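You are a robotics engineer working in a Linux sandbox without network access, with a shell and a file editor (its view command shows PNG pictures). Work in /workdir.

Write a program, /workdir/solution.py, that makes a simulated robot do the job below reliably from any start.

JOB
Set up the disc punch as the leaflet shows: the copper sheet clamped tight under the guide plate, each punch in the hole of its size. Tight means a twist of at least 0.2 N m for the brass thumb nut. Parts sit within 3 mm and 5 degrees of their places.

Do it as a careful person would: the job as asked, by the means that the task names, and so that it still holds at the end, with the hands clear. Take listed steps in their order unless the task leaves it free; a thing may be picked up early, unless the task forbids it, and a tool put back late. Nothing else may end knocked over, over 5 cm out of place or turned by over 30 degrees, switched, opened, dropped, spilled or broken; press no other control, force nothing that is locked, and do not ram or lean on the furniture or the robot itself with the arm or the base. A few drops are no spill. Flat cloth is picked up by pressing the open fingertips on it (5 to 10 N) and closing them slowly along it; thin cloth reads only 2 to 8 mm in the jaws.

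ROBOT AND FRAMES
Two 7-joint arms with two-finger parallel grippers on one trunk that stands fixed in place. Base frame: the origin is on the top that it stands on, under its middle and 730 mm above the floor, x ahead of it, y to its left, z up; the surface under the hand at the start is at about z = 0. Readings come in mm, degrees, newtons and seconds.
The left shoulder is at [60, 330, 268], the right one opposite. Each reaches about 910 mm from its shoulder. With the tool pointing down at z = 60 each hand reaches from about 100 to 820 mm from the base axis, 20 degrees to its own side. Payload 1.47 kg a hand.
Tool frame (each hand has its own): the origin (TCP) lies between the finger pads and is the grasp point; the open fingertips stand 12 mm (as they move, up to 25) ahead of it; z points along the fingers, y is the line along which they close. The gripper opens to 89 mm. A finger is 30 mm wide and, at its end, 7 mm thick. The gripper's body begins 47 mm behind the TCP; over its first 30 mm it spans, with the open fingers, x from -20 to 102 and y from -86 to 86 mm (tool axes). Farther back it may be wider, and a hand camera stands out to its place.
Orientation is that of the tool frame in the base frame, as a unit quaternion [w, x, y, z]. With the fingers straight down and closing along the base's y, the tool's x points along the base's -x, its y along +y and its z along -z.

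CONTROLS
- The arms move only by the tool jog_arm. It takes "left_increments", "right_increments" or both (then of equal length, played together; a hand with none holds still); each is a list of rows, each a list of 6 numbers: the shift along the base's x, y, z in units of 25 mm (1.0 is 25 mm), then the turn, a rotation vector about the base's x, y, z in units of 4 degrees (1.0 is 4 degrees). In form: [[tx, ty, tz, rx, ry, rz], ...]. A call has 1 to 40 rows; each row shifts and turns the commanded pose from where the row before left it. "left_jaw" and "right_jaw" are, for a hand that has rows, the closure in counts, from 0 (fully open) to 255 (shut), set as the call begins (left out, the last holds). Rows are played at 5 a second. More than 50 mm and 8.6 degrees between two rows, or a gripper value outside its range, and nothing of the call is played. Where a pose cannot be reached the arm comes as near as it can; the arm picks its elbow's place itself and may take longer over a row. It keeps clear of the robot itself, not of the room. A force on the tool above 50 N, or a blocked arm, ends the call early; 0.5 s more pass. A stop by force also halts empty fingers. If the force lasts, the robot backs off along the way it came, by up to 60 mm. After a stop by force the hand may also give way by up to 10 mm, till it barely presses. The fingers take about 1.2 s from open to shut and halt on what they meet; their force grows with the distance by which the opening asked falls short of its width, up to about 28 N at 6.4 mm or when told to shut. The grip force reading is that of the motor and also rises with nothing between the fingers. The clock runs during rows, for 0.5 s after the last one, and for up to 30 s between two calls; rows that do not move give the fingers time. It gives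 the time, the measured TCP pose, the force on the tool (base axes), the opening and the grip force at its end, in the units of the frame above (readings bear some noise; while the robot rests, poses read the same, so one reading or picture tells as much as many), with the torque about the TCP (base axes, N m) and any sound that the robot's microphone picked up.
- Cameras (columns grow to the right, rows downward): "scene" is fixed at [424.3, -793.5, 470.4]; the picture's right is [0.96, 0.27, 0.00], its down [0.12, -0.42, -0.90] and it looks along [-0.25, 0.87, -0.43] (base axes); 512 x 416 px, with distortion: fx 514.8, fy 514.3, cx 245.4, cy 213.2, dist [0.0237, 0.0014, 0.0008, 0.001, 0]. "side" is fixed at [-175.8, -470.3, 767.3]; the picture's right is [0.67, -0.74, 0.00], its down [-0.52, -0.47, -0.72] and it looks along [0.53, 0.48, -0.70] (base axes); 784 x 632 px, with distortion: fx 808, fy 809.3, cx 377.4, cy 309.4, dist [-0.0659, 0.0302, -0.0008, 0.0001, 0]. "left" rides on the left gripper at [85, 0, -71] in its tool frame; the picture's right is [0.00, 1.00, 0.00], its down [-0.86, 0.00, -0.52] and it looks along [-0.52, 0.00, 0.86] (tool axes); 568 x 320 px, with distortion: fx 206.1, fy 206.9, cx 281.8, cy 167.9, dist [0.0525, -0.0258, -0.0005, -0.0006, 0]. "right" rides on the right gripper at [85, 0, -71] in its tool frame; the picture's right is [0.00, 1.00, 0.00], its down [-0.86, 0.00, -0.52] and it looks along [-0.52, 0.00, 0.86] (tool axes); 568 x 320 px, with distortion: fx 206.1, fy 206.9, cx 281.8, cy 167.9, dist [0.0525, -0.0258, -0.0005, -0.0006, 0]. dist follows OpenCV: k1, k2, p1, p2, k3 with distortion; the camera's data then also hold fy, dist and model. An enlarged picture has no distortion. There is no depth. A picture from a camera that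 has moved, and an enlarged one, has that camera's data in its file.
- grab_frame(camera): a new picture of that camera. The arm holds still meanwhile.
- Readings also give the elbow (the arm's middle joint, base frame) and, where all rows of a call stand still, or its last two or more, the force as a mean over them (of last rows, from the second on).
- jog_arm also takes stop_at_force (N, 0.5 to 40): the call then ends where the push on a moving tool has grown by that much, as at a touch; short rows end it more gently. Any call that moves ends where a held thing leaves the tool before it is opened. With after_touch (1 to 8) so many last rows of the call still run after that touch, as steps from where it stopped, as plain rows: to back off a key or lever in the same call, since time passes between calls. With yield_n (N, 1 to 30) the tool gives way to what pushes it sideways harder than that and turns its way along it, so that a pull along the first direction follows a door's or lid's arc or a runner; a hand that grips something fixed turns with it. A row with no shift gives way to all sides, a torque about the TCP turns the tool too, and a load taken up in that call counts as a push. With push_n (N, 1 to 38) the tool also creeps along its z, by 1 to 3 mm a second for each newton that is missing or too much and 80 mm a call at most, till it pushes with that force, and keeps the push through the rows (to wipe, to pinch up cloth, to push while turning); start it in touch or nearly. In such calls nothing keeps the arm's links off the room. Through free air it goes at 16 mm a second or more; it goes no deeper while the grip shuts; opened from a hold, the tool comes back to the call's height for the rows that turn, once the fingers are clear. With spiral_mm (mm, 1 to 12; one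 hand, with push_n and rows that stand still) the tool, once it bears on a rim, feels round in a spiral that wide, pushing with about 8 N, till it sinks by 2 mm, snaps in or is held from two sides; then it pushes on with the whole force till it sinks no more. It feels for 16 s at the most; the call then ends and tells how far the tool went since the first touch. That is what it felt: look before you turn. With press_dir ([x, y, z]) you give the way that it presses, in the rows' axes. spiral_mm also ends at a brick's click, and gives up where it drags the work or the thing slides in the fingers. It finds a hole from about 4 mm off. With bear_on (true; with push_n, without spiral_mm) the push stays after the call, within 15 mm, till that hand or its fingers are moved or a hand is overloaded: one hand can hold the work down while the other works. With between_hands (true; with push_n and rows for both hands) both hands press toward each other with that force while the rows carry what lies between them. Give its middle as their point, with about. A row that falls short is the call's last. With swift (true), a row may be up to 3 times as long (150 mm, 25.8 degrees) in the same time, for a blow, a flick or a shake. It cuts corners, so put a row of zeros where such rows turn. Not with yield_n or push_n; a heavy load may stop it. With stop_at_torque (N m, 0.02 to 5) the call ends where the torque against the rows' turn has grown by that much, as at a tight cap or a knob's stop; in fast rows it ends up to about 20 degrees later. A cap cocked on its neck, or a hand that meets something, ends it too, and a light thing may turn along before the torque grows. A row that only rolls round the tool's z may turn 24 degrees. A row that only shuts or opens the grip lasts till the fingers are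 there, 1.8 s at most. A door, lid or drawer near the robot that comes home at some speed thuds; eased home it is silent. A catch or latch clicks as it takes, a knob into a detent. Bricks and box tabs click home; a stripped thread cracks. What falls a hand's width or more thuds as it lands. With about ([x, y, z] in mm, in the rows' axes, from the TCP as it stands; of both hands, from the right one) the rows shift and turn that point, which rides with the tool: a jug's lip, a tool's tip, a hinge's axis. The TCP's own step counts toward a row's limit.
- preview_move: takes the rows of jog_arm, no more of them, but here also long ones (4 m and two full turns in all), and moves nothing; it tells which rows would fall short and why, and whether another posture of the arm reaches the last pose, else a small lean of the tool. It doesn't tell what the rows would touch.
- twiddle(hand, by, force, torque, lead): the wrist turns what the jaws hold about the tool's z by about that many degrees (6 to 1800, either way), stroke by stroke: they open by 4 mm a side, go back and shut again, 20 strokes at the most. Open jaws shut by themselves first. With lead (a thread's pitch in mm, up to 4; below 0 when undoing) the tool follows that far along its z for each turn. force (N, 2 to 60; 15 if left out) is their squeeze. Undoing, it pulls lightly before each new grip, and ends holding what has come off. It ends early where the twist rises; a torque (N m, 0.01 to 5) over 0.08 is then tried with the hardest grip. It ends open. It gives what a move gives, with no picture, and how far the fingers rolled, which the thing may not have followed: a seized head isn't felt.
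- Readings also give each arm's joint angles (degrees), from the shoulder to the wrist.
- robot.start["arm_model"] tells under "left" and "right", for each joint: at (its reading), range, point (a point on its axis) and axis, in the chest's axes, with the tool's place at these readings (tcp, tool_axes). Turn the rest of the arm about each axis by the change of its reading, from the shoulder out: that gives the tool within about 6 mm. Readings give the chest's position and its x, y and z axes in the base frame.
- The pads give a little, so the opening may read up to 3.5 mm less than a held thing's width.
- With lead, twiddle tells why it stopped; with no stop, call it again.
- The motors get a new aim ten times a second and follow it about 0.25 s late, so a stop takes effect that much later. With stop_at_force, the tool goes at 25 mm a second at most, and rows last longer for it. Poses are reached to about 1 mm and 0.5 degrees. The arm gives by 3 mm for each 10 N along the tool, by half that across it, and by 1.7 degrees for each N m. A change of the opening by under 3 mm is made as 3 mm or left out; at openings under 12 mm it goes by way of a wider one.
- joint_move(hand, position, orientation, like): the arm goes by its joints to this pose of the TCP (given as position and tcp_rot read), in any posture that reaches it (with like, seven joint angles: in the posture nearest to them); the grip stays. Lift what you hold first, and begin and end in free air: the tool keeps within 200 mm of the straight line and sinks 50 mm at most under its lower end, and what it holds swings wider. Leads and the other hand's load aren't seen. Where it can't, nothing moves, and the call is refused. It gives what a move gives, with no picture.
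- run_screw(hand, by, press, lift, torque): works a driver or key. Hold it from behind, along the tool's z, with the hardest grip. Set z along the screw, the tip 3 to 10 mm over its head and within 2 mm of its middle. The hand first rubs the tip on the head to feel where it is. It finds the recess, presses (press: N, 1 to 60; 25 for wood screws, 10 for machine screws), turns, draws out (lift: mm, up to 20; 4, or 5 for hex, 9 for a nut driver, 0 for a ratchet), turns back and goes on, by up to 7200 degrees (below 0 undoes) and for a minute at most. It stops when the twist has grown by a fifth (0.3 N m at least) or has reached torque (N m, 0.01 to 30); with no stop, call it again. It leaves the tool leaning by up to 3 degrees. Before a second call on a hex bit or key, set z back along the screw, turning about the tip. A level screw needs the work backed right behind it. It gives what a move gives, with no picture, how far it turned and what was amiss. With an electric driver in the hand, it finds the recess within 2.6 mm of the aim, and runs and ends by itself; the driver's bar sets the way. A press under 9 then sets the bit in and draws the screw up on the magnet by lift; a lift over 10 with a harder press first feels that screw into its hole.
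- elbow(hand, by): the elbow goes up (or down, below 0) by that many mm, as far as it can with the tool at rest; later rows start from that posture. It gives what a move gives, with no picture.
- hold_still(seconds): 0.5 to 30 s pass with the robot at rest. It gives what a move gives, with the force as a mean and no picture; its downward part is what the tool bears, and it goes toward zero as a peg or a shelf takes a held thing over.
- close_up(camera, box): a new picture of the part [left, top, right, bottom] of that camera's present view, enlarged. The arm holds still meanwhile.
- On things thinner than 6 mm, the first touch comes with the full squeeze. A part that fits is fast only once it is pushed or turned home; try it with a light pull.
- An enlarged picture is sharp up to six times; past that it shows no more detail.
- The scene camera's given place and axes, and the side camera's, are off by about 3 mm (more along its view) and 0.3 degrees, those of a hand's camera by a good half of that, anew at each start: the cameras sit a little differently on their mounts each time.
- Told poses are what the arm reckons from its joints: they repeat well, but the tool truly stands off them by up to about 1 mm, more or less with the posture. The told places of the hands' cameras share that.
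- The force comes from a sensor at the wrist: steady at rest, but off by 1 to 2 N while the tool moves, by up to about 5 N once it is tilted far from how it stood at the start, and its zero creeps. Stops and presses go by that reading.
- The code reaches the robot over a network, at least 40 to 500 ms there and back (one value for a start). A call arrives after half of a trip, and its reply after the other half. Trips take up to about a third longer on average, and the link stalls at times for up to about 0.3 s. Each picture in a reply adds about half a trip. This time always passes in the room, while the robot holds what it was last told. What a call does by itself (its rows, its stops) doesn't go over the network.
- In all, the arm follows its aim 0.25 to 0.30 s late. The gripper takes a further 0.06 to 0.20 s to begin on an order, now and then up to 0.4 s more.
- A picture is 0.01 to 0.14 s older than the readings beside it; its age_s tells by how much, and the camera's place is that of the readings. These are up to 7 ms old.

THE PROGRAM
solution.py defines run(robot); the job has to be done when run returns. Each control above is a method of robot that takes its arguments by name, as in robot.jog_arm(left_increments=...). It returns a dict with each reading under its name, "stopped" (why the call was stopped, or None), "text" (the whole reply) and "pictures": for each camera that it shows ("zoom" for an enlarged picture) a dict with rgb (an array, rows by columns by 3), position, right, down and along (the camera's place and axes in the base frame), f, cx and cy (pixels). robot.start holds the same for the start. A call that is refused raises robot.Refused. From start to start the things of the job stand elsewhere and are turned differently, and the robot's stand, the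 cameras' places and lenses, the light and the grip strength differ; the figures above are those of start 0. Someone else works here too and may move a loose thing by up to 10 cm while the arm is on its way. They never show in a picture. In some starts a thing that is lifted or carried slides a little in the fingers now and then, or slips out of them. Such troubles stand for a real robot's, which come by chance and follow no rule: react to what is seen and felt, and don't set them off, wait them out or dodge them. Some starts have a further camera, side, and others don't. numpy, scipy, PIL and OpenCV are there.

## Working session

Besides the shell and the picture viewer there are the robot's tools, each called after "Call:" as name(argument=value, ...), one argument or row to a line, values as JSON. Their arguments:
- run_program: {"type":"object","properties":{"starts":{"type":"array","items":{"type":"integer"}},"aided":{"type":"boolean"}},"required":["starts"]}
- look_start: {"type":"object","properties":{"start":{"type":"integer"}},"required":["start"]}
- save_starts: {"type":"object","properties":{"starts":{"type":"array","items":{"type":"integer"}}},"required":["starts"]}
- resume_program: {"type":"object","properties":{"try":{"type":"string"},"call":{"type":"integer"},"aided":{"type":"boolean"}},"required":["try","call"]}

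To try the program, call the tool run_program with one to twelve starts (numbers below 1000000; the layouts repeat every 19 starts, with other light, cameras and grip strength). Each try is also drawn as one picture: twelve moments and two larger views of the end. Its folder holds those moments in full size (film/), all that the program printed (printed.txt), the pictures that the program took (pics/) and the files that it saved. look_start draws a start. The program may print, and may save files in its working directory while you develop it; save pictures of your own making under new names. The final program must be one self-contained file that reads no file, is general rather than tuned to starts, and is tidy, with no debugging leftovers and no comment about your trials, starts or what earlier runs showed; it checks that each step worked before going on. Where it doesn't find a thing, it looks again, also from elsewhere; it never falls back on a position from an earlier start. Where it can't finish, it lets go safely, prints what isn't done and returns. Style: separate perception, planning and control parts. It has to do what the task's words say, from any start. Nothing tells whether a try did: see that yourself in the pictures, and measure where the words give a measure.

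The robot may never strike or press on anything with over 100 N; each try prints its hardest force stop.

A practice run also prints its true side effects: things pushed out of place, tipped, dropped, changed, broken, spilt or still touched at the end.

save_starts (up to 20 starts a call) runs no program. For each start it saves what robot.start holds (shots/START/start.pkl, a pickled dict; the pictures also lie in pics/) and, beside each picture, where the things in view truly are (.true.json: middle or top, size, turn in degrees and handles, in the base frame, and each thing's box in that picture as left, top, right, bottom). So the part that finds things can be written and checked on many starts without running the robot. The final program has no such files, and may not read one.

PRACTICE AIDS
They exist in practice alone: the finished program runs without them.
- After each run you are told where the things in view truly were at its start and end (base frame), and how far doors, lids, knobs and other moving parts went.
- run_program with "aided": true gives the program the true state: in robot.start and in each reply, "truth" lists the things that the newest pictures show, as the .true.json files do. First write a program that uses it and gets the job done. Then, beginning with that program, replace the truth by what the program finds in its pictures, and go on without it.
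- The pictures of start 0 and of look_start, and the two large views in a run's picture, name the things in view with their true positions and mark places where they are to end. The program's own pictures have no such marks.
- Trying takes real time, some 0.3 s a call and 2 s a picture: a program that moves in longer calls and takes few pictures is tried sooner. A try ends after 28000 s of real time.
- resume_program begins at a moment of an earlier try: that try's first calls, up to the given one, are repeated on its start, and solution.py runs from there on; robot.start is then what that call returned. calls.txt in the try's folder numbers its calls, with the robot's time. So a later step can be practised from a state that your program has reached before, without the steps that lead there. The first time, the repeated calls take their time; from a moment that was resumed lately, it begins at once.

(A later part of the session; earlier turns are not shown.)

```bash
cd /workdir && cat src/60_job.py
```

```text
@dataclass(frozen=True)
class Step:
    """A part, and where the middle of its top comes when it is put on, in the die's frame."""

    shape: object
    place: tuple


CLAMPED = SHEET.height + PLATE.height
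NUT_ENTRY, NUT_TRAVEL = 8.2, 7.5
STEPS = (Step(SHEET, (0, 0, SHEET.height)),
         Step(PLATE, (0, 0, CLAMPED)),
         *(Step(NUT, (*at, CLAMPED + NUT.height + NUT_TRAVEL)) for at in STUDS),
         *(Step(PUNCHES[size], (*at, CLAMPED - PLATE.height + Punch.height)) for size, at in HOLES.items()))
PLATE_STEP = STEPS[1]
NUT_STEPS = tuple(step for step in STEPS if step.shape is NUT)
TIGHTENING_TORQUES = (0.3, 0.27, 0.24, 0.22)
SETBACKS_ALLOWED, CLEARINGS_ALLOWED = 14, 8


def field_of_view(shape):
    return shape.length / 2 + 20 if isinstance(shape, Slab) else shape.height / 2 + 28


class Job:
    def __init__(self, robot):
        self.arms = {hand: Arm(robot, hand) for hand in SHOULDERS}
        self.arm = self.arms["left"]
        self.scene = None
        self.die_seen_by = {}
        self.done = {}
        self.tight = False
        self.false_leads = []
        self.failed_grasps = []
        self.spots_tried = []
        self.clearings = 0
        self.mishap = None

    # ---- Getting about

    def use(self, hand):
        """Makes a hand the working one; the other waits at its parking pose."""
        if hand != self.arm.hand:
            self.withdraw()
            self.arm = self.arms[hand]

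    def withdraw(self):
        if length(origin(self.arm.tool) - origin(self.arm.park)) > 20:
            if self.travel(self.arm.park):
                self.arm.square_up()
            else:
                self.arm.rise(2 * PICK_HOVER)
                self.arm.stand_by()

    def travel(self, goal, then=(), opening=None, margin=0.0):
        """Goes to a pose if that, and the poses to come after it, can be reached."""
        arm = self.arm
        arm.raise_elbow()
        if self.scene:
            widest = max(arm.opening, opening or 0)
            route = plan_route(self.scene, arm.hand, arm.tool, goal, widest, arm.load)
        else:
            route = sweep(arm.hand, arm_coordinates(arm.hand, arm.tool), arm_coordinates(arm.hand, goal))
        return bool(route) and arm.reaches(route, then, margin) and arm.follow(route, opening=opening)

    def go_to_station(self, station):
        """Goes to a lookout; from down at the table, by way of the parking pose if need be."""
        if self.travel(station, opening=FULL_OPENING):
            return True
        if self.arm.tool[2, 3] > station[2, 3] - 60:
            return False
        self.withdraw()
        return self.travel(station, opening=FULL_OPENING)

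    def both_hands(self):
        for hand in sorted(self.arms, key=lambda hand: hand != self.arm.hand):
            self.use(hand)
            yield hand

    # ---- Looking

    def survey(self, attempt):
        """Views of the table. Later attempts also take in the part behind the shoulders."""
        return [self.arm.look_over_table(x) for hand in self.both_hands()
                for station in survey_stations(hand, attempt) if self.go_to_station(station)
                for x in ((300, 0) if attempt else (300,))]

    def get_bearings(self):
        for arm in self.arms.values():
            arm.stand_by()
        for attempt in range(3):
            views = self.survey(attempt)
            die = find_die(views)
            leaflet = find_leaflet(views, die) if die else None
            if leaflet is not None:
                break
        else:
            raise Unfinished("the die and its leaflet can't be found")
        self.scene, self.mishap = Scene(die, leaflet), die.top
        for _ in self.both_hands():
            self.calibrate()
        self.count_parts(views)

    def calibrate(self):
        """Finds the die, and how the hand's camera truly sits, from views on three sides."""
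        arm, die, views = self.arm, self.scene.die, []
        swing = bearing(die.top - SHOULDERS[arm.hand])
        for turn in sorted((60, 180, 300), key=lambda turn: abs(turn - 180 - 3 * arm.twist)):
            if self.travel(tool_pose(die.top + 25 * direction(swing + turn) + 125 * UP, swing + turn)):
                views.append(arm.look(die.top, 80))
        if len(views) < 2:
            raise Unfinished(f"the {arm.hand} hand doesn't get over the die")
        frame, error = find_mount_error(views, die)
        arm.camera.mount = arm.camera.mount @ error
        if agreement(views, DIE.outline, frame) < 0.6:
            raise Unfinished(f"the {arm.hand} camera doesn't show the die clearly")
        self.die_seen_by[arm.hand] = die.pose = frame

    def look_at(self, part):
        """A close view of a part from where the hand is."""
        return self.arm.look(part.middle, field_of_view(part.shape) - 12).past(self.scene.screens(part))

    def views_of(self, point, radius):
        """Close views of a spot from three sides."""
        if abs(point[1] + 70) > 110:
            self.use("left" if point[1] > 0 else "right")
        return [self.arm.look(point, radius) for station in inspection_stations(self.arm.hand, point)
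                if self.go_to_station(station)]

    def inspect(self, guess):
        """The part that a close look shows at a guess, or None if that is nothing new."""
        views = self.views_of(spot_of(guess), field_of_view(guess.shape) + 10)
        views = [view.past(self.scene.screens(guess)) for view in views]
        part = identify(views, guess, self.missing()) if len(views) > 1 else None
        return part if part and self.scene.is_new(part, guess) else None

    def missing(self):
        wanted = Counter(step.shape for step in STEPS if step not in self.done)
        return wanted - Counter(part.shape for part in self.scene.loose)

    def count_parts(self, views):
        """Lists the loose parts that a survey shows, and looks closer for those that it lacks."""
        scene = self.scene
        last_seen, scene.loose = scene.loose, []
        for shape in (SHEET, PLATE):
            if shape in self.missing():
                guesses = slab_guesses(views, shape, [REST_BAR.height + shape.height])
                scene.loose += [guess for guess in guesses if guess.quality > 0.8 and scene.is_new(guess)][:1]
        for shape, heights in ((NUT, [13]), (PUNCHES[16], [53, 58])):
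            guesses = itertools.islice(filter(scene.is_new, round_guesses(views, shape, heights)), 45)
            for part in ranked([identify_upright(views, guess) for guess in guesses]):
                if part.quality > SURE and part.shape in self.missing() and scene.is_new(part):
                    scene.loose.append(part)
        scene.note_holders()
        for shape in list(self.missing()):
            self.search_for(shape, [part for part in last_seen if part.shape == shape]
                            + self.suspects(views, shape))
        if not self.missing() and not self.false_leads:
            self.false_leads = [(kin(shape), spot_of(guess)) for shape in (NUT, PUNCHES[16])
                                for guess in self.suspects(views, shape) if scene.is_new(guess)]

    def search_for(self, shape, suspects):
        """Looks closely at one suspect after the other. If none is certain, the likeliest is listed."""
        uncertain = []
        for guess in itertools.islice(filter(self.scene.is_new, suspects), 6):
            if shape not in self.missing():
                return
            part = self.inspect(guess)
            if part and part.quality > CERTAIN:
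                self.scene.loose.append(part)
            else:
                self.false_leads.append(([shape], spot_of(guess)))
                uncertain += [part] if part and part.shape == shape else []
        if shape in self.missing():
            self.scene.loose += ranked(filter(self.scene.is_new, uncertain))[:1]

    def suspects(self, views, shape):
        """Places where a part may lie that has fallen: those that are new, low and in the open first."""
        if isinstance(shape, Slab):
            return slab_guesses(views, shape, shape.height + np.arange(0, 50, 9))
        scene, solids = self.scene, self.scene.obstacles()
        lookalikes = scene.tall_things() + [part.solid for part in scene.loose + scene.fitted
                                            if part.shape in kin(shape)]

        def doubt(guess):
            spot = spot_of(guess)
            old = any(shape in shapes and length((spot - other) * [1, 1, 0.4]) < 12
                      for shapes, other in self.false_leads)
            buried = min(solid.distance(spot) for solid in solids) < 2
            return (0.4 * old + 0.2 * buried + 0.3 * share_in_line(views, spot, lookalikes)
                    + spot[2] / 300 + length(spot - self.mishap) / 1200 - guess.quality)

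        fallen = sorted(round_guesses(views, shape, np.arange(3, 100, 5.0)), key=doubt)
        if shape is NUT:
            return fallen
        on_their_caps = sorted(round_guesses(views, shape, np.arange(20, 100, 5.0), UPSIDE_DOWN), key=doubt)
        return fallen[:3] + [guess for guess in on_their_caps if abs(guess.bottom) < 12][:2] + fallen[3:]

    def locate(self, step):
        """A loose part for a step, as it lies now."""
        for attempt in range(4):
            if attempt:
                self.count_parts(self.survey(attempt))
            guesses = [part for part in self.scene.loose if part.shape == step.shape]
            if guesses:
                guess = min(guesses, key=lambda part: length(part.top - origin(self.seat(step))))
                part = self.inspect(guess)
                self.scene.loose.remove(guess)
                if part:
                    self.scene.loose.append(part)
                    if part.shape == step.shape:
                        return part
                self.mishap = guess.top
        raise Unfinished(f"the {step.shape.name} can't be found")

    def check_work(self):
        """Looks at all that has been put on, and takes back the steps whose parts are out of place."""
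        views = self.views_of(self.scene.die.top + 25 * UP, field_of_view(DIE))
        correction = inverse(self.seat_error(views))
        for step, part in list(self.done.items()):
            if step.shape is SHEET and PLATE_STEP in self.done:
                continue
            seen = seen_again([view.past(self.scene.screens(part)) for view in views], part)
            if not (seen and self.is_seated(Part(step.shape, correction @ seen.pose), step)):
                self.scene.fitted.remove(self.done.pop(step))
                self.scene.loose += [seen] if seen else []

    # ---- Handling

    def seat(self, step):
        return self.die_seen_by[self.arm.hand] @ pose(step.place)

    def is_seated(self, part, step):
        offset = inverse(self.seat(step)) @ part.pose
        turned = min(abs(wrapped(yaw_of(offset) - spin)) for spin in symmetries(part.shape))
        sunk = NUT_TRAVEL if part.shape is NUT else 0
        return (length(origin(offset)[:2]) < 2.2 and -2.5 - sunk < offset[2, 3] < 2.5
                and tilt_of(offset) < 4 and (turned < 3 or not isinstance(part.shape, Slab)))

    def approaches(self, part, step):
        """Goes over one grasp in reach after the other, first those unlike the ones that failed."""
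        for margin, since in ((7, 0), (3, len(self.failed_grasps))):
            for hand, grasp, opening in itertools.islice(plan_picks(self.scene, part, self.seat(step)), 120):
                if any(hand == other and alike(grasp, old) for other, old in self.failed_grasps[since:]):
                    continue
                self.use(hand)
                self.arm.set_opening(opening)
                if self.travel(above(grasp, PICK_HOVER), [above(grasp, PLACE_HOVER), grasp], margin=margin):
                    yield grasp
                    self.failed_grasps.append((hand, grasp))

    def take_hold(self, part, grasp):
        """From over a grasp, aims once more, goes down and grips. Tells whether that worked."""
        arm = self.arm
        seen = follow_up(self.look_at(part), part)
        if not seen:
            raise Setback(f"the {part.shape.name} is no longer where it was")
        if isinstance(part.shape, Slab) or tilt_of(part.pose) > 45:
            grasp = seen.pose @ inverse(part.pose) @ grasp
        else:
            grasp = shifted(grasp, seen.top - part.top)
        if not arm.settle(shifted(grasp, 28 * UP)):
            return False
        lies_flat = part.shape is SHEET and fingertip_height(inverse(seen.pose) @ grasp, SHEET.width) > -2
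        if lies_flat:
            arm.set_opening(SHEET.width + RELEASE_PLAY)
            arm.touch(shifted(grasp, -9 * UP), force=3, step=0.8)
        else:
            arm.touch(grasp, force=4, step=2.5)
        return arm.tool[2, 3] < grasp[2, 3] + 3 and arm.grip(Load.taken(seen, arm.tool), lies_flat)

    def pick(self, part, step):
        """Picks a part up. Tells whether the fingers can get at it at all."""
        for tries, grasp in enumerate(self.approaches(part, step), 1):
            if self.take_hold(part, grasp):
                self.scene.loose.remove(part)
                self.arm.rise(PLACE_HOVER, step=8)
                return True
            self.arm.rise(PICK_HOVER)
            if tries == 5:
                raise Setback(f"the fingers get no hold on the {part.shape.name}")
        return False

    def make_room(self, part):
        """Draws a part that the fingers can't get at into the open, or else moves a neighbour aside."""
        self.clearings += 1
        if self.clearings > CLEARINGS_ALLOWED or not (self.drag(part) or self.move_neighbour(part)):
            raise Unfinished(f"neither hand can get at the {part.shape.name}")

    def move_neighbour(self, part):
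        """Puts the nearest loose part on a free spot. Tells whether there was one to take."""
        gaps = {other: other.solid.distance(part.middle) for other in self.scene.loose if other is not part}
        for other in sorted(gaps, key=gaps.get):
            step = next(step for step in STEPS if step.shape == other.shape)
            if gaps[other] < 110 and self.pick(other, step):
                self.set_down()
                return True
        return False

    def drag(self, part):
        """Presses a corner of the shut fingers on a part and pulls. Tells whether they could get there."""
        for hand, tool, shift in plan_drags(self.scene, part)[:20]:
            self.use(hand)
            arm = self.arm
            arm.set_opening(0)
            if self.travel(above(tool, PICK_HOVER), [tool, shifted(tool, shift)]):
                arm.move([shifted(tool, 10 * UP)], step=8)
                arm.touch(shifted(tool, -8 * UP), force=4)
                if part.shape is PLATE:
                    arm.touch(shifted(arm.tool, shift), force=20, step=3)
                else:
                    arm.press(6, [shifted(arm.tool, shift)], step=3)
                arm.rise(PICK_HOVER)
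                part.pose = shifted(part.pose, shift)
                return True
        return False

    def check_grip(self):
        """Sees how the load lies in the fingers now. Tells whether it has slid."""
        arm, load = self.arm, self.arm.load
        if load.by_its_ends:
            return False
        seen = grip_seen(self.look_at(load.at(arm.tool)), load.shape, load.grip)
        change, load.grip = inverse(load.grip) @ seen.pose, shifted(seen.pose, (0, -seen.pose[1, 3], 0))
        return length(origin(change)) > 2.5 or length(turn_of(change)) > 2

    def bring(self, choices):
        """Carries the load over the first tool pose in reach. Gives that pose, or None."""
        arm = self.arm
        for _ in range(4):
            for tool in itertools.islice(choices(), 13):
                rise = PLACE_HOVER + (10 if isinstance(arm.load.shape, Slab) else 0)
                if self.travel(shifted(tool, rise * UP), [tool]):
                    break
            else:
                return None
            target = tool @ arm.load.grip
            if not self.check_grip():
                break
        return target @ inverse(arm.load.grip)

    def set_down(self):
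        arm = self.arm
        tool = self.bring(lambda: plan_set_downs(self.scene, arm.hand, arm.load, self.spots_tried[-3:]))
        if tool is None:
            raise Unfinished(f"there is no room to put the {arm.load.shape.name} down")
        arm.move([shifted(tool, 12 * UP)], step=8)
        arm.touch(shifted(tool, -8 * UP), force=3)
        self.scene.loose.append(arm.load.at(arm.tool))
        self.spots_tried.append(self.scene.loose[-1].top)
        arm.release()
        arm.rise(PICK_HOVER)

    def lower_into_seat(self, seat):
        """Lowers the load onto its seat, feeling for the hole or stud. Tells whether it got there."""
        arm, shape = self.arm, self.arm.load.shape
        entry = STUD_HEIGHT if isinstance(shape, Slab) else NUT_ENTRY if shape is NUT else PLATE.height
        home = min(entry - 4, 6)

        def offset():
            return arm.load.at(arm.tool).top - origin(seat)

        if not arm.settle(shifted(seat, (entry + 6) * UP) @ inverse(arm.load.grip)):
            return False
        arm.touch(shifted(arm.tool, -(offset()[2] + 4) * UP), force=3 if shape is SHEET else 7)
        if offset()[2] > 3:
            self.check_grip()
        if shape is not SHEET and 1.8 < offset()[2] < entry - 2.5:
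            arm.press(10, rest=10, yield_n=2)
        for _ in range(2):
            if shape is not SHEET and home < offset()[2] < entry + 3:
                arm.press(10, rest=3, spiral_mm=4)
        return -6 < offset()[2] < home and length(offset()[:2]) < 5

    def seat_error(self, views, screens=()):
        """How far off the die shows in these views."""
        work = Part(DIE, self.die_seen_by[self.arm.hand])
        if PLATE_STEP in self.done:
            work = Part(PLATE, self.seat(PLATE_STEP))
        screens = [*screens, *(part.solid for part in self.scene.fitted + self.scene.loose
                               if part.top[2] > work.top[2] + 3 or work.shape is DIE)]
        return work_error([view.past(screens) for view in views], work)

    def put_on(self, step):
        """Puts the load in its place. Tells whether this grip allowed it."""
        arm = self.arm

        def choices():
            return (tool for _, tool in
                    placements(self.scene, arm.hand, arm.load, self.seat(step), symmetries(step.shape)))

        for _ in range(3):
            tool = self.bring(choices)
            if tool is None:
                return False
            view = arm.look(origin(self.seat(PLATE_STEP)), 62)
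            screens = [arm.load.at(arm.tool).solid, *finger_solids(arm.tool, arm.opening)]
            if self.lower_into_seat(self.seat_error([view], screens) @ tool @ arm.load.grip):
                arm.release()
                arm.rise(PICK_HOVER)
                return True
            arm.move([shifted(arm.tool, 20 * UP)], step=5)
        return False

    def sits_right(self, part, step):
        """Whether a part shows where it is thought to be, and that is its place."""
        seen = seen_again([self.look_at(part)], part)
        return bool(seen) and self.is_seated(seen, step)

    def install(self, step):
        for _ in range(9):
            part = self.locate(step)
            if self.is_seated(part, step):
                self.scene.loose.remove(part)
                break
            hides_sheet = self.lies_on_sheet(part)
            if not self.pick(part, step):
                self.make_room(part)
                continue
            if not hides_sheet and self.put_on(step):
                part = Part(step.shape, self.seat(step))
                if not self.sits_right(part, step):
                    raise Setback(f"the {step.shape.name} doesn't show in its place")
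                break
            self.set_down()
            if hides_sheet:
                raise Setback("the guide plate may have shifted the sheet")
        else:
            raise Setback(f"no grip on the {step.shape.name} lets it be put in its place")
        self.done[step] = part
        self.scene.fitted.append(part)

    def lies_on_sheet(self, part):
        over_die = part.solid.distance(self.scene.die.top) < 50 and part.top[2] > DIE.height
        return part.shape is PLATE and over_die

    # ---- The nuts

    def turn_nut(self, step, **limit):
        """Turns a nut till the twist rises. Gives the reason for the stop and the nut's height."""
        arm, nut = self.arm, self.done[step]
        top = np.r_[origin(self.seat(step))[:2], nut.top[2]]
        grasp = grip_pose(top, top[2] - 10.8, NUT.width, bearing(SHOULDERS[arm.hand] - top), 0)
        if not self.travel(above(grasp, 25), [grasp], NUT.width + 12):
            raise Setback("the nut on the stud is out of reach")
        if not arm.settle(above(grasp, 16)) or arm.touch(shifted(arm.tool, -16 * UP), force=5, step=2.5):
            raise Setback("the fingers don't get down beside the nut")
        stop = next(filter(None, (arm.screw(**limit) for _ in range(1 if limit else 5))), "")
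        arm.set_opening(NUT.width + 12)
        arm.rise(PICK_HOVER)
        arm.unwind()
        lowest = Part(NUT, shifted(self.seat(step), -NUT_TRAVEL * UP))
        seen = seen_again([self.look_at(nut)], lowest)
        if not (seen and self.is_seated(seen, step)):
            return stop, False
        nut.pose = seen.pose
        return stop, nut.top[2] < lowest.top[2] + 1.5

    def tighten(self):
        """Runs both nuts down onto the plate, then tightens them in turn and the first once more."""
        for step in NUT_STEPS:
            if not any(self.turn_nut(step)[1] for _ in range(3)):
                raise Setback("a nut doesn't run down its stud")
        for step in (*NUT_STEPS, NUT_STEPS[0]):
            results = (self.turn_nut(step, torque=torque) for torque in TIGHTENING_TORQUES)
            if not any(down and "torque asked for" in stop for stop, down in results):
                raise Setback("a nut doesn't get tight")
        self.tight = True

    # ---- The whole job

    def work(self):
        self.get_bearings()
        for setbacks in range(SETBACKS_ALLOWED):
            try:
                if setbacks:
                    self.recover()
                for step in STEPS:
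                    if isinstance(step.shape, Punch) and not self.tight:
                        self.tighten()
                    if step not in self.done:
                        self.install(step)
                self.check_work()
                if not self.left_to_do():
                    return
            except Setback as setback:
                print(f"Setback: {setback}.")
                self.mishap = origin(self.arm.tool)
        raise Unfinished("there were too many setbacks")

    def recover(self):
        """Frees the hand and finds out how things stand."""
        self.free_hand()
        self.count_parts(self.survey(0))
        if self.done and not any(map(self.lies_on_sheet, self.scene.loose)):
            self.check_work()

    def free_hand(self):
        self.arm.jog(way_up(self.arm.tool, PICK_HOVER), step=8)
        if self.arm.load:
            self.set_down()

    def left_to_do(self):
        return ([f"put on the {step.shape.name}" for step in STEPS if step not in self.done]
                + ([] if self.tight else ["tighten the nuts"]))


def run(robot):
    job = Job(robot)
    troubles = Setback, Unfinished, robot.Refused
    try:
        job.work()
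        print("The disc punch is set up.")
    except troubles as reason:
        print(f"Stopped, since {reason}. Not done: {', '.join(job.left_to_do())}.")
        with suppress(*troubles):
            job.free_hand()
    with suppress(*troubles):
        job.withdraw()
```

```bash
cd /workdir && cat src/30_find.py && ls runs | tail -15 && ls runs/048_start54 && cat runs/048_start54/printed.txt && ls runs/048_start54/pics | wc -l
```

```text
TABLE = Chart((-180, -520), (640, 340), 2.5)
WIDE_REACH = (6, 4, 3, 2, 1, 0.6)
CERTAIN, SURE, LIKELY, FAINT = 0.62, 0.52, 0.44, 0.28  # shares of its outline that show of a part


def find_die(views):
    """The die has the guide plate's holes, but a dark base shows at both of its ends."""
    matches = find_pattern(TABLE, TABLE.merge(views, "pale", DIE.height),
                           stencil(DIE, 0, TABLE.step), DIE.height, range(0, 360, 5), 2)

    def base_shows(frame):
        ends = apply(frame, [(-90, 0, 0), (90, 0, 0)])
        return np.mean([Chart.around(end, 6, 2).merge(views, "black", DIE_BASE.height).mean()
                        for end in ends])

    frames = [frame for likeness, frame in matches if likeness > 0.65 and base_shows(frame) > 0.25]
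    if not frames:
        return None
    return fitted(views, DIE, max(frames, key=base_shows), freedom(yaw=3), WIDE_REACH)


def find_mount_error(views, die):
    """The die's pose and the error of the camera's mount, from close views on several sides."""
    starts = [searched([view], DIE, die.pose, lattice((9, 9, 0), 1.5), 1.5).pose for view in views]
    return fit(views, DIE.outline, np.mean(starts, axis=0), freedom(yaw=2, mount=2), (7, *WIDE_REACH))


def find_leaflet(views, die):
    """The pose of the middle of the leaflet's foot, which stands behind the die."""
    expected = apply(die.pose, (0, 110, 0))
    chart = Chart.around(expected, np.array([90, 340]), 2.0)
    card = stencil(Slab("leaflet", LEAFLET_WIDTH, 40, 0), 20, chart.step)[:16]
    yaws = yaw_of(die.pose) + np.arange(-12, 12.1, 1.0)
    likeness, frame = find_pattern(chart, chart.merge(views, "pale", 0), card, 0, yaws, 1)[0]
    return frame @ pose((0, 5, 0)) if likeness > 0.4 else None


def slab_guesses(views, shape, heights):
    """Rough poses at which the sheet or the guide plate may lie, likeliest first."""
    feature, margin, turn = ("copper", 10, 180) if shape is SHEET else ("pale", 0, 360)
    pattern = stencil(shape, margin, TABLE.step)
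    guesses = [Part(shape, frame, likeness) for z in heights for likeness, frame in
               find_pattern(TABLE, TABLE.merge(views, feature, z), pattern, z, range(0, turn, 5), 2)]
    return ranked(guess for guess in guesses if guess.quality > 0.5)


def mark(shape, attitude):
    """The colour by which a round part shows from above, and the point of the part where that lies."""
    if shape is NUT:
        return "brass", -4 * UP
    return ("black", -Punch.cap / 2 * UP) if tilt_of(attitude) < 135 else ("pale", -Punch.height * UP)


def spot_of(part):
    """The point by which a part is found."""
    return part.top if isinstance(part.shape, Slab) else apply(part.pose, mark(part.shape, part.pose)[1])


def kin(shape):
    return PUNCHES.values() if isinstance(shape, Punch) else (shape,)


def round_guesses(views, shape, heights, attitude=UPRIGHT, chart=TABLE):
    colour, point = mark(shape, attitude)
    return [Part(shape, shifted(attitude, spot - apply(attitude, point)), strength)
            for strength, spot in find_spots(views, colour, chart, heights, 0.17)]


def share_in_line(views, spot, solids):
    """The share of the views in which a spot lines up with one of the solids."""
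    eyes = [origin(view.pose) for view in views if view.shows(spot)]
    rays = [np.linspace(eye, eye + (spot - eye) * eye[2] / (eye[2] - spot[2]), 100) for eye in eyes]
    return np.mean([any(solid.distance(ray).min() < 2 for solid in solids) for ray in rays] or 1)


def identify_upright(views, guess, radii=(9, 9, 0)):
    """The upright part, of the guess's kind but of any size, that fits best near the guess."""
    views = [view for view in views if view.shows(guess.top)]
    rough = ranked(searched(views, shape, guess.pose, lattice(radii, 1.5), 1.5) for shape in kin(guess.shape))
    return best_of(fitted(views, part.shape, part.pose, freedom(z=3)) for part in rough[:3])


def attitudes(tilts):
    """Turns that tip an upright part by these angles, to all sides."""
    for tilt in tilts:
        count = max(1, round(20 * np.sin(np.radians(tilt))))
        yield from (pose(turn=tilt * direction(360 * k / count)) for k in range(count))


def identify_fallen(views, guess, shapes):
    """That one of the round shapes, in any attitude, that fits best near the guess."""
    shape, spot = guess.shape, spot_of(guess)

    def doubt(near):
        buried = any(solid.distance(spot_of(near)) < 4 for solid in views[0].screens)
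        return 0.3 * buried + length(near.top - guess.top) / 80 - near.quality

    heights = np.arange(2, spot[2] + 35, 3.0)
    nearby = round_guesses(views, shape, heights, guess.pose, Chart.around(spot, 42, 1.5))
    tilts = (0, 25, 50, 70, 90, 115, 150, 180) if shape is NUT else range(0, 181, 18)
    starts = (pose(spot_of(near)) @ turn @ pose(-mark(shape, guess.pose)[1])
              for near in sorted(nearby or [guess], key=doubt)[:2] for turn in attitudes(tilts))
    rough = ranked(searched(views, shape, start, lattice((4, 4, 6), 2), 2) for start in starts)
    free, reaches = freedom(z=4, tilt=12, yaw=12), (3, 3, 2, 1.5, 1, 0.6)
    best = best_of(fitted(views, shape, part.pose, free, reaches) for part in [guess, *rough[:18]])
    return best_of(fitted(views, other, best.pose, free) for other in kin(shape) if other in shapes)


def identify_slab(views, guess):
    """The slab, flat or tilted and with either face up, that fits best near the guess."""
    shape, free = guess.shape, freedom(z=8, tilt=8, yaw=5)
    best = fitted(views, shape, guess.pose, free, WIDE_REACH)
    for face, spin in itertools.product(faces(shape), (0, 180) if shape.holes else (0,)):
        if best.quality < 0.75:
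            start = guess.pose @ face @ level((0, 0, 0), spin)
            rough = ranked(searched(views, shape, start @ turn, lattice((9, 9, 12), 3), 3)
                           for turn in attitudes((0, 12, 24, 36)))
            best = best_of([best] + [fitted(views, shape, part.pose, free, WIDE_REACH) for part in rough[:8]])
    return best


def identify(views, guess, missing):
    """The part that fits best to close views of a guess. Only that or a missing shape can have fallen."""
    if isinstance(guess.shape, Slab):
        part = identify_slab(views, guess)
    else:
        part = identify_upright(views, Part(guess.shape, level(guess.top)), (6, 6, 3))
        if part.quality < CERTAIN or abs(part.bottom - 2.5) > 5:
            fallen = identify_fallen(views, guess, [guess.shape, *missing])
            if fallen.quality > part.quality + (0 if tilt_of(fallen.pose) > 30 else 0.1):
                part = fallen
    if tilt_of(part.pose) < (2 if isinstance(part.shape, Slab) else 7):
        upright = level(part.top, yaw_of(part.pose))
        part = fitted(views, part.shape, upright, freedom(z=2, yaw=1), (1.5, 1, 0.6))
    if part.bottom < 2:
        if abs(tilt_of(part.pose) - 90) < 3 and not isinstance(part.shape, Slab):
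            part.pose = lying(part.top, bearing(part.pose[:, 2]))
        part.pose = shifted(part.pose, -part.bottom * UP)
    return part if part.quality > LIKELY else None


def follow_up(view, part):
    """The part as one close view shows it, or None unless it is still about where it was."""
    start = searched([view], part.shape, part.pose, lattice((4, 4, 0), 1.0), 1.0).pose
    free = freedom(xy=2, z=1, yaw=2)
    seen = best_of([fitted([view], part.shape, start, free, (1.5, 1, 0.6)),
                    fitted([view], part.shape, part.pose, free)])
    unmoved = length(seen.top - part.top) < 2.5
    return seen if seen.quality > (FAINT if unmoved else LIKELY) else None


def seen_again(views, part):
    """A part that has been put on, as the views show it, or None. Its neighbours may hide much of it."""
    seen = fitted(views, part.shape, part.pose, freedom(xy=1, z=2, yaw=2), (2.5, 2, 1, 0.6))
    return seen if seen.quality > FAINT else None


def work_error(views, work):
    """How far the die or the plate shows from where it is: the arm errs at each pose in its own way."""
    seen = fitted(views, work.shape, work.pose, freedom(xy=1, z=0.6, yaw=0.5), (2.5, 2, 1.5, 1, 0.6))
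    return seen.pose @ inverse(work.pose) if seen.quality > LIKELY else np.eye(4)


def grip_seen(view, shape, grip):
    """A held part's pose in the tool's frame. It can only have sunk and turned between the pads."""
    def outline(eye):
        rows = shape.outline(eye)
        between_pads = np.abs(rows[:, :3] @ grip[1, :3]) < shape.width / 2 - 0.8
        past_pads = ~between_pads & (length(apply(grip, rows[:, :3])[:, ::2]) > 28)
        return np.vstack([rows[between_pads], rows[past_pads][::2]])

    def fitted_from(start, free):
        frame, _ = fit(views, outline, start, np.pad(free, (0, 6)), (1.5, 1, 0.6))
        turned = length(turn_of(frame @ inverse(grip)))
        return Part(shape, frame, agreement(views, outline, frame) - min(turned, 10) / 150)

    views, down, pads = [view.from_tool()], -view.tool[2, :3], pose(20 * UP)
    kept = fitted_from(grip, [0.7, 0.3, 0.6, 0, 0, 0])
    if len(views[0].trace(outline, kept.pose)[0]) < 25:  # seen end on, it has little outline to score with
        kept.quality *= 2.5
    slides = np.outer(np.arange(-6, 26), down)[:, None] + lattice((1, 0, 0), 1.0)

    def best_turned(turns):
        rough = (searched(views, shape, pads @ pose(turn=(0, turn, 0)) @ inverse(pads) @ grip,
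                          slides.reshape(-1, 3), 1.0) for turn in turns)
        return best_of(fitted_from(part.pose, [0.7, 0.3, 2, 0, 3, 0]) for part in rough)

    slid = best_turned(range(-30, 31, 3))
    if max(slid.quality, kept.quality) < LIKELY:
        slid = best_turned(range(-80, 81, 4))
    return slid if slid.quality > max(kept.quality + 0.08, FAINT + 0.1) else kept


046_start14
046_start18
046_start2
047_start4
047_start7
048_start48
048_start49
048_start50
048_start51
048_start52
048_start53
048_start54
048_start55
048_start56
048_start57
calls.txt
film
film.png
pics
printed.txt
solution.py
Setback: the 12 mm punch doesn't show in its place.
Stopped, since the 12 mm punch can't be found. Not done: put on the 12 mm punch, put on the 10 mm punch.
498
```

```bash
cd /workdir && cat src/20_see.py
```

```text
# ======================================================================================
# Perception
# ======================================================================================


class HandCamera:
    """A camera on a gripper. Its mount is corrected once it has been calibrated."""

    FOCAL, CENTRE, SIZE = np.array([206.1, 206.9]), np.array([281.8, 167.9]), np.array([568, 320])
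    NOMINAL = pose((85.25, 0, -71), (0, -31.14, 0)) @ level((0, 0, 0), 90)

    def __init__(self):
        self.mount = self.NOMINAL

    def box_around(self, tool, point, radius):
        """The part of the camera's frame that shows a ball about the point."""
        local = apply(inverse(tool @ self.mount), point)
        half = self.FOCAL[1] * radius * length(local) / local[2] ** 2
        half = np.clip(half / self.SIZE[1], 1 / 12, 1 / 2) * self.SIZE
        middle = np.clip(self.CENTRE + self.FOCAL * local[:2] / local[2], half, self.SIZE - half)
        return [int(edge) for edge in (*(middle - half), *(middle + half))]


class View:
    """An enlarged picture, and where the tool stood when it was taken."""

    def __init__(self, picture, camera, tool):
        self.rgb = cv2.GaussianBlur(picture["rgb"].astype(np.float32), (0, 0), 0.8)
        self.focal, self.centre = picture["f"], np.array([picture["cx"], picture["cy"]])
        self.camera, self.tool, self.screens = camera, tool, ()

    @property
    def pose(self):
        return self.tool @ self.camera.mount

    def from_tool(self):
        """The same view with the tool's frame in place of the base frame."""
        view = self.past([replace(solid, pose=inverse(self.tool) @ solid.pose) for solid in self.screens])
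        view.tool = np.eye(4)
        return view

    def past(self, screens):
        """The same view, in which no edges are looked for behind these solids."""
        view = copy.copy(self)
        view.screens = screens
        return view

    def unhidden(self, points):
        """Which of the points the camera sees past its screens."""
        clear = np.ones(len(points), bool)
        if self.screens and len(points):
            sight = origin(self.pose) - points
            reach = np.linspace(0, min(160, length(sight).min()), 40)
            rays = points + reach[:, None, None] * unit(sight)
            middle, radius = rays.mean(axis=1), length(np.ptp(points, axis=0))
            for solid in self.screens:
                if solid.distance(middle).min() < radius:
                    clear &= solid.distance(rays).min(axis=0) > 1.5
        return clear

    def pixels(self, local):
        return self.centre + self.focal * local[..., :2] / np.maximum(local[..., 2:], 1.0)

    def project(self, points):
        return self.pixels(apply(inverse(self.pose), points))

    def inside(self, pixels):
        return ((pixels >= 1) & (pixels <= np.array(self.rgb.shape[1::-1]) - 2)).all(axis=-1)

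    def shows(self, point):
        return self.inside(self.project(point))

    def scale(self, point):
        """Pixels for each mm at the point."""
        return self.focal / max(apply(inverse(self.pose), point)[2], 20.0)

    def colours(self, pixels):
        return cv2.remap(self.rgb, pixels.astype(np.float32), None, cv2.INTER_LINEAR,
                         borderMode=cv2.BORDER_REPLICATE)

    def trace(self, outline, frame):
        """The rows of an outline that fall in the picture, their pixels and their normals."""
        to_camera = inverse(self.pose) @ frame
        rows = outline(origin(inverse(to_camera)))
        rows = rows[self.inside(self.pixels(apply(to_camera, rows[:, :3])))]
        rows = rows[self.unhidden(apply(frame, rows[:, :3]))]
        pixels = self.pixels(apply(to_camera, rows[:, :3]))
        along = unit(self.pixels(apply(to_camera, rows[:, :3] + 0.1 * rows[:, 3:6])) - pixels)
        return rows, pixels, along[:, ::-1] * [-1, 1]

    @cached_property
    def relative(self):
        """Colours as shares of the picture's middle colour, which takes out light and cast."""
        return (self.rgb + 2) / np.median(self.rgb[::4, ::4] + 2, axis=(0, 1))

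    @cached_property
    def black(self):
        tone = 1.75 * self.relative[..., 0] - 0.75 * self.relative[..., 2]
        stroke = 2 * int(self.focal / 250) + 3
        brush = cv2.getStructuringElement(cv2.MORPH_ELLIPSE, (stroke, stroke))
        return ramp(cv2.morphologyEx(tone, cv2.MORPH_OPEN, brush), 0.8, 0.35)

    @cached_property
    def brass(self):
        glare = 0.5 * ramp(self.rgb[..., 1], 180, 220)
        return np.maximum(ramp(self.relative[..., 2] / self.relative[..., 1], 0.72, 0.56), glare)

    @cached_property
    def copper(self):
        glare = 0.5 * ramp(self.rgb[..., 0], 215, 245)
        return np.maximum(ramp(self.relative[..., 0] / self.relative[..., 1], 1.18, 1.36), glare)

    @cached_property
    def pale(self):
        return np.log(self.relative[..., 2])


def ramp(values, zero, one):
    return np.clip((values - zero) / (one - zero), 0, 1).astype(np.float32)


class Chart:
    """A grid over the table, onto which views are drawn as if all stood at one height."""

    def __init__(self, low, high, step):
        self.low, self.step = np.array(low[:2], float), step
        self.size = tuple(int(n) for n in (np.array(high[:2]) - self.low) / step + 1)

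    @classmethod
    def around(cls, point, radius, step):
        return cls(point[:2] - radius, point[:2] + radius, step)

    def point(self, column, row, z):
        return np.r_[self.low + self.step * np.array([column, row]), z]

    def draw(self, view, image, z):
        to_camera = inverse(view.pose) @ pose(self.point(0, 0, z))
        lens = np.array([[view.focal, 0, view.centre[0]], [0, view.focal, view.centre[1]], UP])
        warp = lens @ (to_camera[:3, [0, 1, 3]] * [self.step, self.step, 1])
        return cv2.warpPerspective(image, warp, self.size, borderValue=np.nan,
                                   flags=cv2.INTER_LINEAR | cv2.WARP_INVERSE_MAP)

    def merge(self, views, feature, z, doubt=0.0):
        """The views' mean of a feature, less doubt times their spread; 0 where under two see it."""
        layers = np.array([self.draw(view, getattr(view, feature), z) for view in views])
        count = np.isfinite(layers).sum(axis=0)
        layers = np.nan_to_num(layers, copy=False)
        mean = layers.sum(axis=0) / np.maximum(count, 1)
        spread = np.sqrt(np.maximum((layers ** 2).sum(axis=0) / np.maximum(count, 1) - mean ** 2, 0))
        return np.where(count >= 2, mean - doubt * spread, 0).astype(np.float32)


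def find_spots(views, feature, chart, heights, least):
    """Small lumps of a colour on which the views agree: (strength, point), strongest first."""
    def blurred(layer, sigma):
        return cv2.GaussianBlur(layer, (0, 0), sigma / chart.step)

    layers = (np.maximum(chart.merge(views, feature, z, doubt=0.8), 0) for z in heights)
    volume = np.array([blurred(layer, 4.5) - blurred(layer, 18) for layer in layers])
    volume = ndimage.gaussian_filter1d(volume, 0.7, axis=0, mode="nearest")
    window = 2 * int(9 / chart.step) + 1
    peaks = (volume == ndimage.maximum_filter(volume, (9, window, window))) & (volume > least)
    spots = [(volume[k, row, column], chart.point(column, row, heights[k]))
             for k, row, column in np.argwhere(peaks)]
    return sorted(spots, key=lambda spot: -spot[0])


def stencil(slab, margin, step):
    """The slab from above, as 1 on 0."""
    x, y = np.meshgrid(*(step * np.arange(-n, n + 1) for n in
                         (int((side / 2 + margin) / step) for side in (slab.length, slab.width))))
    depth = np.minimum(slab.length / 2 - abs(x), slab.width / 2 - abs(y))
    for hole_x, hole_y, radius in slab.holes:
        depth = np.minimum(depth, np.hypot(x - hole_x, y - hole_y) - radius)
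    return ramp(depth, -step, step)


def find_pattern(chart, layer, pattern, z, yaws, count):
    """The poses at which a pattern is most like a chart's layer: (likeness, pose), best first."""
    side = int(np.hypot(*chart.size))
    found = []
    for yaw in yaws:
        turn = cv2.getRotationMatrix2D(np.array(chart.size) / 2, float(yaw), 1)
        turn[:, 2] += (side - np.array(chart.size)) / 2
        turned = cv2.warpAffine(layer, turn, (side, side))
        turned[::2, ::2] += 0.2  # keeps featureless areas from scoring
        likeness = cv2.matchTemplate(turned, pattern, cv2.TM_CCOEFF_NORMED)
        for _ in range(count):
            _, best, _, corner = cv2.minMaxLoc(likeness)
            middle = np.r_[corner + (np.array(pattern.shape[::-1]) - 1) / 2, 1]
            found.append((best, level(chart.point(*cv2.invertAffineTransform(turn) @ middle, z), yaw)))
            cv2.circle(likeness, corner, int(50 / chart.step), -1, -1)
    kept = []
    for best, frame in sorted(found, key=lambda match: -match[0]):
        if all(length(origin(frame) - origin(other)) > 50 for _, other in kept):
            kept.append((best, frame))
    return kept[:count]


@dataclass
class Edges:
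    """Where a view shows edges near the points of an outline."""

    view: View
    points: np.ndarray
    normals: np.ndarray
    pixels: np.ndarray
    weights: np.ndarray

    @classmethod
    def find(cls, view, outline, frame, reach):
        """Searches up to reach mm to both sides of the outline."""
        rows, pixels, normals = view.trace(outline, frame)
        points, dark = rows[:, :3], rows[:, 6:] > 0
        if not len(rows):
            return cls(view, points, normals, pixels, np.zeros(0))
        span = max(3, round(reach * view.scale(origin(frame))))
        offsets = np.arange(-span - 2, span + 3)
        colours = view.colours(pixels[:, None] + normals[:, None] * offsets[:, None])
        change = colours[:, 2:] - colours[:, :-2]
        strength = length(change) / (colours.mean(axis=(1, 2)) + 30)[:, None]
        strength[dark & (change.sum(axis=2) < 0)] *= 0.1
        before, here, after = strength[:, :-2], strength[:, 1:-1], strength[:, 2:]
        offsets = offsets[2:-2]
        merit = np.sqrt(here) * np.exp(-0.7 * (offsets / span) ** 2) * (here >= before) * (here > after)
        best = np.arange(len(rows)), merit.argmax(axis=1)
        bend = np.minimum(before[best] - 2 * here[best] + after[best], -1e-6)
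        shift = offsets[best[1]] + np.clip((before[best] - after[best]) / (2 * bend), -0.5, 0.5)
        weights = ramp(here[best], 0.03, 0.13) * (merit[best] > 0)
        return cls(view, points, normals, pixels + normals * shift[:, None], weights)

    def misses(self, frame, mount_error=np.eye(4)):
        """How far, in pixels, the edges lie from the outline at this pose."""
        local = apply(inverse(self.view.pose @ mount_error) @ frame, self.points)
        return ((self.view.pixels(local) - self.pixels) * self.normals).sum(axis=1)


def freedom(xy=5.0, z=0.0, tilt=0.0, yaw=0.0, mount=0.0):
    """How far a fit may be expected to change a pose (six numbers) and the camera's mount (six)."""
    return np.array([xy, xy, z, tilt, tilt, yaw] + [mount] * 3 + [mount / 10] * 3)


def fit(views, outline, frame, free, reaches=(3, 2, 1, 0.6)):
    """Lays an outline on the edges that the views show. Gives its pose and the mount's error."""
    def decode(x):
        change = np.zeros(12)
        change[free > 0] = x * free[free > 0]
        moved = pose(origin(frame) + change[:3], change[3:6]) @ shifted(frame, -origin(frame))
        return moved, pose(change[6:9], change[9:])

    def misses(x):
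        state = decode(x)
        return np.concatenate([each.misses(*state) for each in edges])

    x = np.zeros(np.count_nonzero(free))
    for reach in reaches if views else ():
        moved, error = decode(x)
        edges = [Edges.find(view, outline, view.pose @ inverse(view.pose @ error) @ moved, reach)
                 for view in views]
        trust = np.concatenate([each.weights for each in edges])
        tolerance = max(0.7, 0.4 * reach * np.mean([view.scale(origin(moved)) for view in views]))
        start = misses(x)
        slopes = np.array([misses(x + 1e-3 * axis) - start for axis in np.eye(len(x))]).T / 1e-3
        step = np.zeros_like(x)
        for width in tolerance * np.array([2, 1, 1]):
            weighted = slopes.T * trust / (width ** 2 + (start + slopes @ step) ** 2)
            step = -np.linalg.solve(weighted @ slopes + 4 * np.eye(len(x)), weighted @ start + 4 * x)
        x = x + step
    return decode(x)


def agreement(views, outline, frame):
    """The share of an outline that lies on edges in the views, each of which may be a little off."""
    found = total = 0.0
    for view in views:
        edges, scale = Edges.find(view, outline, frame, 1.0), view.scale(origin(frame))
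        misses = edges.misses(frame) + scale * lattice((0.6, 0.6), 0.2) @ edges.normals.T
        found += (np.exp(-(misses / max(1.1, 0.35 * scale)) ** 2) @ edges.weights).max()
        total += len(edges.weights)
    return found / max(total, 25 + 25 * min(len(views), 3))


def fitted(views, shape, frame, free, reaches=(3, 2, 1, 0.6)):
    frame, _ = fit(views, shape.outline, frame, free, reaches)
    share = agreement(views, shape.outline, frame) ** (2 if shape is SHEET else 1)  # half of it fits the die
    under_table = max(0, -Part(shape, frame).bottom - 2.5)
    return Part(shape, frame, share - under_table / 30)


@cache
def lattice(radii, step):
    """Shifts on a grid that reaches so far along each axis."""
    axes = (step * np.arange(-round(radius / step), round(radius / step) + 1) for radius in radii)
    return np.array(list(itertools.product(*axes)))


def searched(views, shape, frame, shifts, step):
    """The shape at that one of the shifts, a step apart, at which its outline has the most contrast."""
    scores, count = np.zeros(len(shifts)), 0
    for view in views:
        rows, pixels, normals = view.trace(shape.outline, frame)
        if not len(rows):
            continue
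        moves = view.project(origin(frame) + shifts) - view.project(origin(frame))
        across = normals * max(1.0, 0.8 * step * view.scale(origin(frame)))
        outer, inner = (view.colours(moves[:, None] + (pixels + side * across)) for side in (1, -1))
        change = outer - inner
        contrast = np.where(rows[:, 6] > 0, change @ ONES, np.abs(change) @ ONES)
        contrast /= (outer + inner) @ ONES + 120
        scores += np.clip(contrast, 0, np.where(rows[:, 6] > 0, 0.2, 0.1)).sum(axis=1)
        count += len(rows)
    return Part(shape, shifted(frame, shifts[scores.argmax()]), scores.max() / max(count, 60))


def ranked(parts):
    return sorted(parts, key=lambda part: -part.quality)


def best_of(parts):
    return ranked(parts)[0]
```

```bash
cd /workdir && wc -l runs/048_start54/calls.txt && head -5 runs/048_start54/calls.txt | cut -c1-200 && ls runs/048_start54/pics | head -8 && ls runs/048_start54/pics | tail -4 && grep -n twiddle runs/048_start54/calls.txt | tail -2 | cut -c1-150; cat dev/tile.py | head -30
```

```text
873 runs/048_start54/calls.txt
1 8.7 s jog_arm
2 12.7 s jog_arm
3 13.6 s joint_move
4 19.9 s jog_arm
5 21.1 s joint_move
000_left.json
000_left.png
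000_right.json
000_right.png
000_scene.json
000_scene.png
000_side.json
000_side.png
923_zoom.json
923_zoom.png
926_zoom.json
926_zoom.png
236:236 777.1 s twiddle
247:247 865.1 s twiddle
import sys
from PIL import Image, ImageDraw
# usage: tile.py out cols [rot] [s=scale] files...
out=sys.argv[1]; cols=int(sys.argv[2]); fs=sys.argv[3:]
rot=False; sc=1
while fs[0]=='rot' or fs[0].startswith('s='):
    if fs[0]=='rot': rot=True
    else: sc=float(fs[0][2:])
    fs=fs[1:]
ims=[Image.open(f).convert('RGB') for f in fs]
if rot: ims=[i.rotate(180) for i in ims]
if sc!=1: ims=[i.resize((int(i.width*sc),int(i.height*sc)),Image.LANCZOS) for i in ims]
w=max(i.width for i in ims); h=max(i.height for i in ims)
rows=(len(ims)+cols-1)//cols
im=Image.new('RGB',(w*cols,h*rows))
for k,i in enumerate(ims):
    ImageDraw.Draw(i).text((2,2),'/'.join(fs[k].replace('/pics','').split('/')[-2:]),fill=(255,0,255))
    im.paste(i,((k%cols)*w,(k//cols)*h))
im.save(out); print(im.size)
```

```bash
cd /workdir && sed -n 1,140p src/40_plan.py
```

```text
# ======================================================================================
# Planning
# ======================================================================================

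SHOULDERS = {"left": np.array([60.0, 330.0, 268.0]), "right": np.array([60.0, -330.0, 268.0])}
SIDES = {"left": 1, "right": -1}
MAST = Solid(pose(turn=(0, -15, 0)) @ pose(550 * UP), (25, 25, 500))
UPPER_ARM, FOREARM, WRIST_OFFSET, WRIST_RADIUS, TOOL_LENGTH = 298.0, 351.0, 76.0, 62.0, 247.0
FINGER_HALF_WIDTH, FULL_OPENING = 15.0, 88.8
PICK_HOVER, PLACE_HOVER, STRAIGHT_RISE, CARRY_HEIGHT = 55.0, 30.0, 38.0, 78.0
RELEASE_PLAY, STEEP_PITCH = 5.0, 55
PITCHES = (0, -15, 15, -25, 30, -35, 45, STEEP_PITCH)
SAG = 12.0  # room left under a load in case it sinks in the fingers


@dataclass
class Scene:
    """What is known of the table."""

    die: Part
    leaflet: np.ndarray
    holders: dict = field(default_factory=dict)
    loose: list = field(default_factory=list)
    fitted: list = field(default_factory=list)

    def note_holders(self):
        """The rest and the stand are known by the parts that they hold."""
        slabs = [part for part in self.loose if isinstance(part.shape, Slab)
                 and abs(part.bottom - REST_BAR.height) < 3]
        if len(slabs) == 2 and abs(length(slabs[0].top - slabs[1].top) - 100) < 5:
            frame = level((slabs[0].top + slabs[1].top) * [0.5, 0.5, 0], yaw_of(slabs[1].pose))
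            bars = [Part(REST_BAR, frame @ pose((x, y, REST_BAR.height)))
                    for x in (-36, 36) for y in (-50, 50)]
            self.holders[REST] = [Part(REST, frame @ pose(REST.height * UP)), *bars]
        row = sorted((part.top for part in self.loose if part.shape.width < 15 and part.top[2] > 55),
                     key=lambda top: -top[1])
        if len(row) == 3 and length(row[2] - row[0]) < 80 and length(row[0] + row[2] - 2 * row[1]) < 9:
            frame = level((*row[1][:2], STAND.height), bearing(row[2] - row[0]))
            self.holders[STAND] = [Part(STAND, frame @ pose((-18, 24, 0)))]

    def tall_things(self):
        """The leaflet, the wall behind it, and the robot's mast."""
        lean = np.degrees(np.arctan2(LEAFLET_DEPTH, LEAFLET_HEIGHT))
        slope = np.hypot(LEAFLET_DEPTH, LEAFLET_HEIGHT)
        leaflet = self.leaflet @ pose(turn=(-lean, 0, 0)) @ pose((0, 100, slope / 2))
        wall = apply(self.leaflet, (0, LEAFLET_DEPTH, 0))[0]
        return [Solid(leaflet, (LEAFLET_WIDTH / 2 + 5, 103, slope / 2)),
                Solid(pose((wall + 500, 0, 0)), (500, 2000, 2000)), MAST]

    def surroundings(self):
        pedestals = [Solid(pose(at * [1, 1, 0]), (62, 62, 330), round=True) for at in SHOULDERS.values()]
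        return [*self.tall_things(), *pedestals, Solid(pose(), (50, 50, 120), round=True)]

    def things(self, without=None):
        base = Part(DIE_BASE, shifted(self.die.pose, (DIE_BASE.height - DIE.height) * UP))
        parts = [self.die, base, *itertools.chain(*self.holders.values()), *self.loose, *self.fitted]
        stud = np.array([STUD_WIDTH, STUD_WIDTH, STUD_HEIGHT]) / 2
        return ([part.solid for part in parts if part is not without]
                + [Solid(self.die.pose @ pose((*at, stud[2])), stud, round=True) for at in STUDS])

    def screens(self, part):
        """What may hide some of a part's edges."""
        if isinstance(part.shape, Slab):
            return [other.solid for other in self.loose + self.fitted if not isinstance(other.shape, Slab)]
        return self.things(part)

    def obstacles(self, without=None):
        return self.surroundings() + self.things(without)

    def is_new(self, part, without=None):
        """Whether a find is neither part of the surroundings nor something known already."""
        known = [other for other in (self.die, *self.loose, *self.fitted) if other is not without]
        if isinstance(part.shape, Slab):
            twins = (PLATE, DIE) if part.shape is PLATE else (SHEET,)
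            taken = any(length(other.top - part.top) < 7 for other in known if other.shape in twins)
        else:
            axis = np.linspace(part.top, 2 * part.middle - part.top, 7)
            taken = any(other.solid.distance(axis).min() < 0 or other.solid.distance(part.top) < 4
                        for other in known if other.shape in kin(part.shape))
        return not taken and all(solid.distance(spot_of(part)) > 3 for solid in self.surroundings())


@dataclass
class Load:
    """A part in the fingers, with its pose in the tool's frame and the tool pose that took it."""

    shape: object
    grip: np.ndarray
    source: np.ndarray

    @classmethod
    def taken(cls, part, tool):
        """Closing fingers centre a part and square it to their pads."""
        grip = inverse(tool) @ part.pose
        square = pose(origin(grip) * [1, 0, 1], (0, bearing(grip[[2, 0], 2]), 0))
        if isinstance(part.shape, Slab):
            square = square @ level((0, 0, 0), 90 * round(yaw_of(inverse(square) @ grip) / 90))
        elif abs(grip[1, 2]) > 0.6:
            square = inverse(tool) @ lying(part.top, bearing(part.pose[:, 2]))
        return cls(part.shape, square, tool)

    @property
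    def by_its_ends(self):
        return abs(self.grip[1, 2]) > 0.6

    @property
    def width(self):
        return self.shape.height if self.by_its_ends else self.shape.width

    def at(self, tool):
        return Part(self.shape, tool @ self.grip)

    @property
    def points(self):
        solid = self.at(np.eye(4)).solid
        return apply(solid.pose, block(*zip(-solid.half, solid.half), spacing=8))


def finger_reach(opening):
    """How far the fingertips stand ahead of the TCP."""
    return np.interp(opening, [0, 8, 23, 33, 47, 61, 75, 89],
                     [24.2, 25.0, 25.3, 24.7, 23.3, 20.9, 17.3, 12.3])


def fingertip_height(tool, opening):
    """The height of the fingertips' lowest corner."""
    corners = [(side * FINGER_HALF_WIDTH, 0, finger_reach(opening)) for side in (1, -1)]
    return apply(tool, corners)[:, 2].min()


def block(*ranges, spacing):
    """Points on the faces of a box."""
    axes = [np.linspace(low, high, int(np.ceil((high - low) / spacing)) + 1) for low, high in ranges]
    points = np.stack(np.meshgrid(*axes), axis=-1).reshape(-1, 3)
    return points[((points == points[0]) | (points == points[-1])).any(axis=1)]


@cache
def gripper_points(opening):
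    """Points on the gripper in the tool's frame, each with the room that it should be given."""
```

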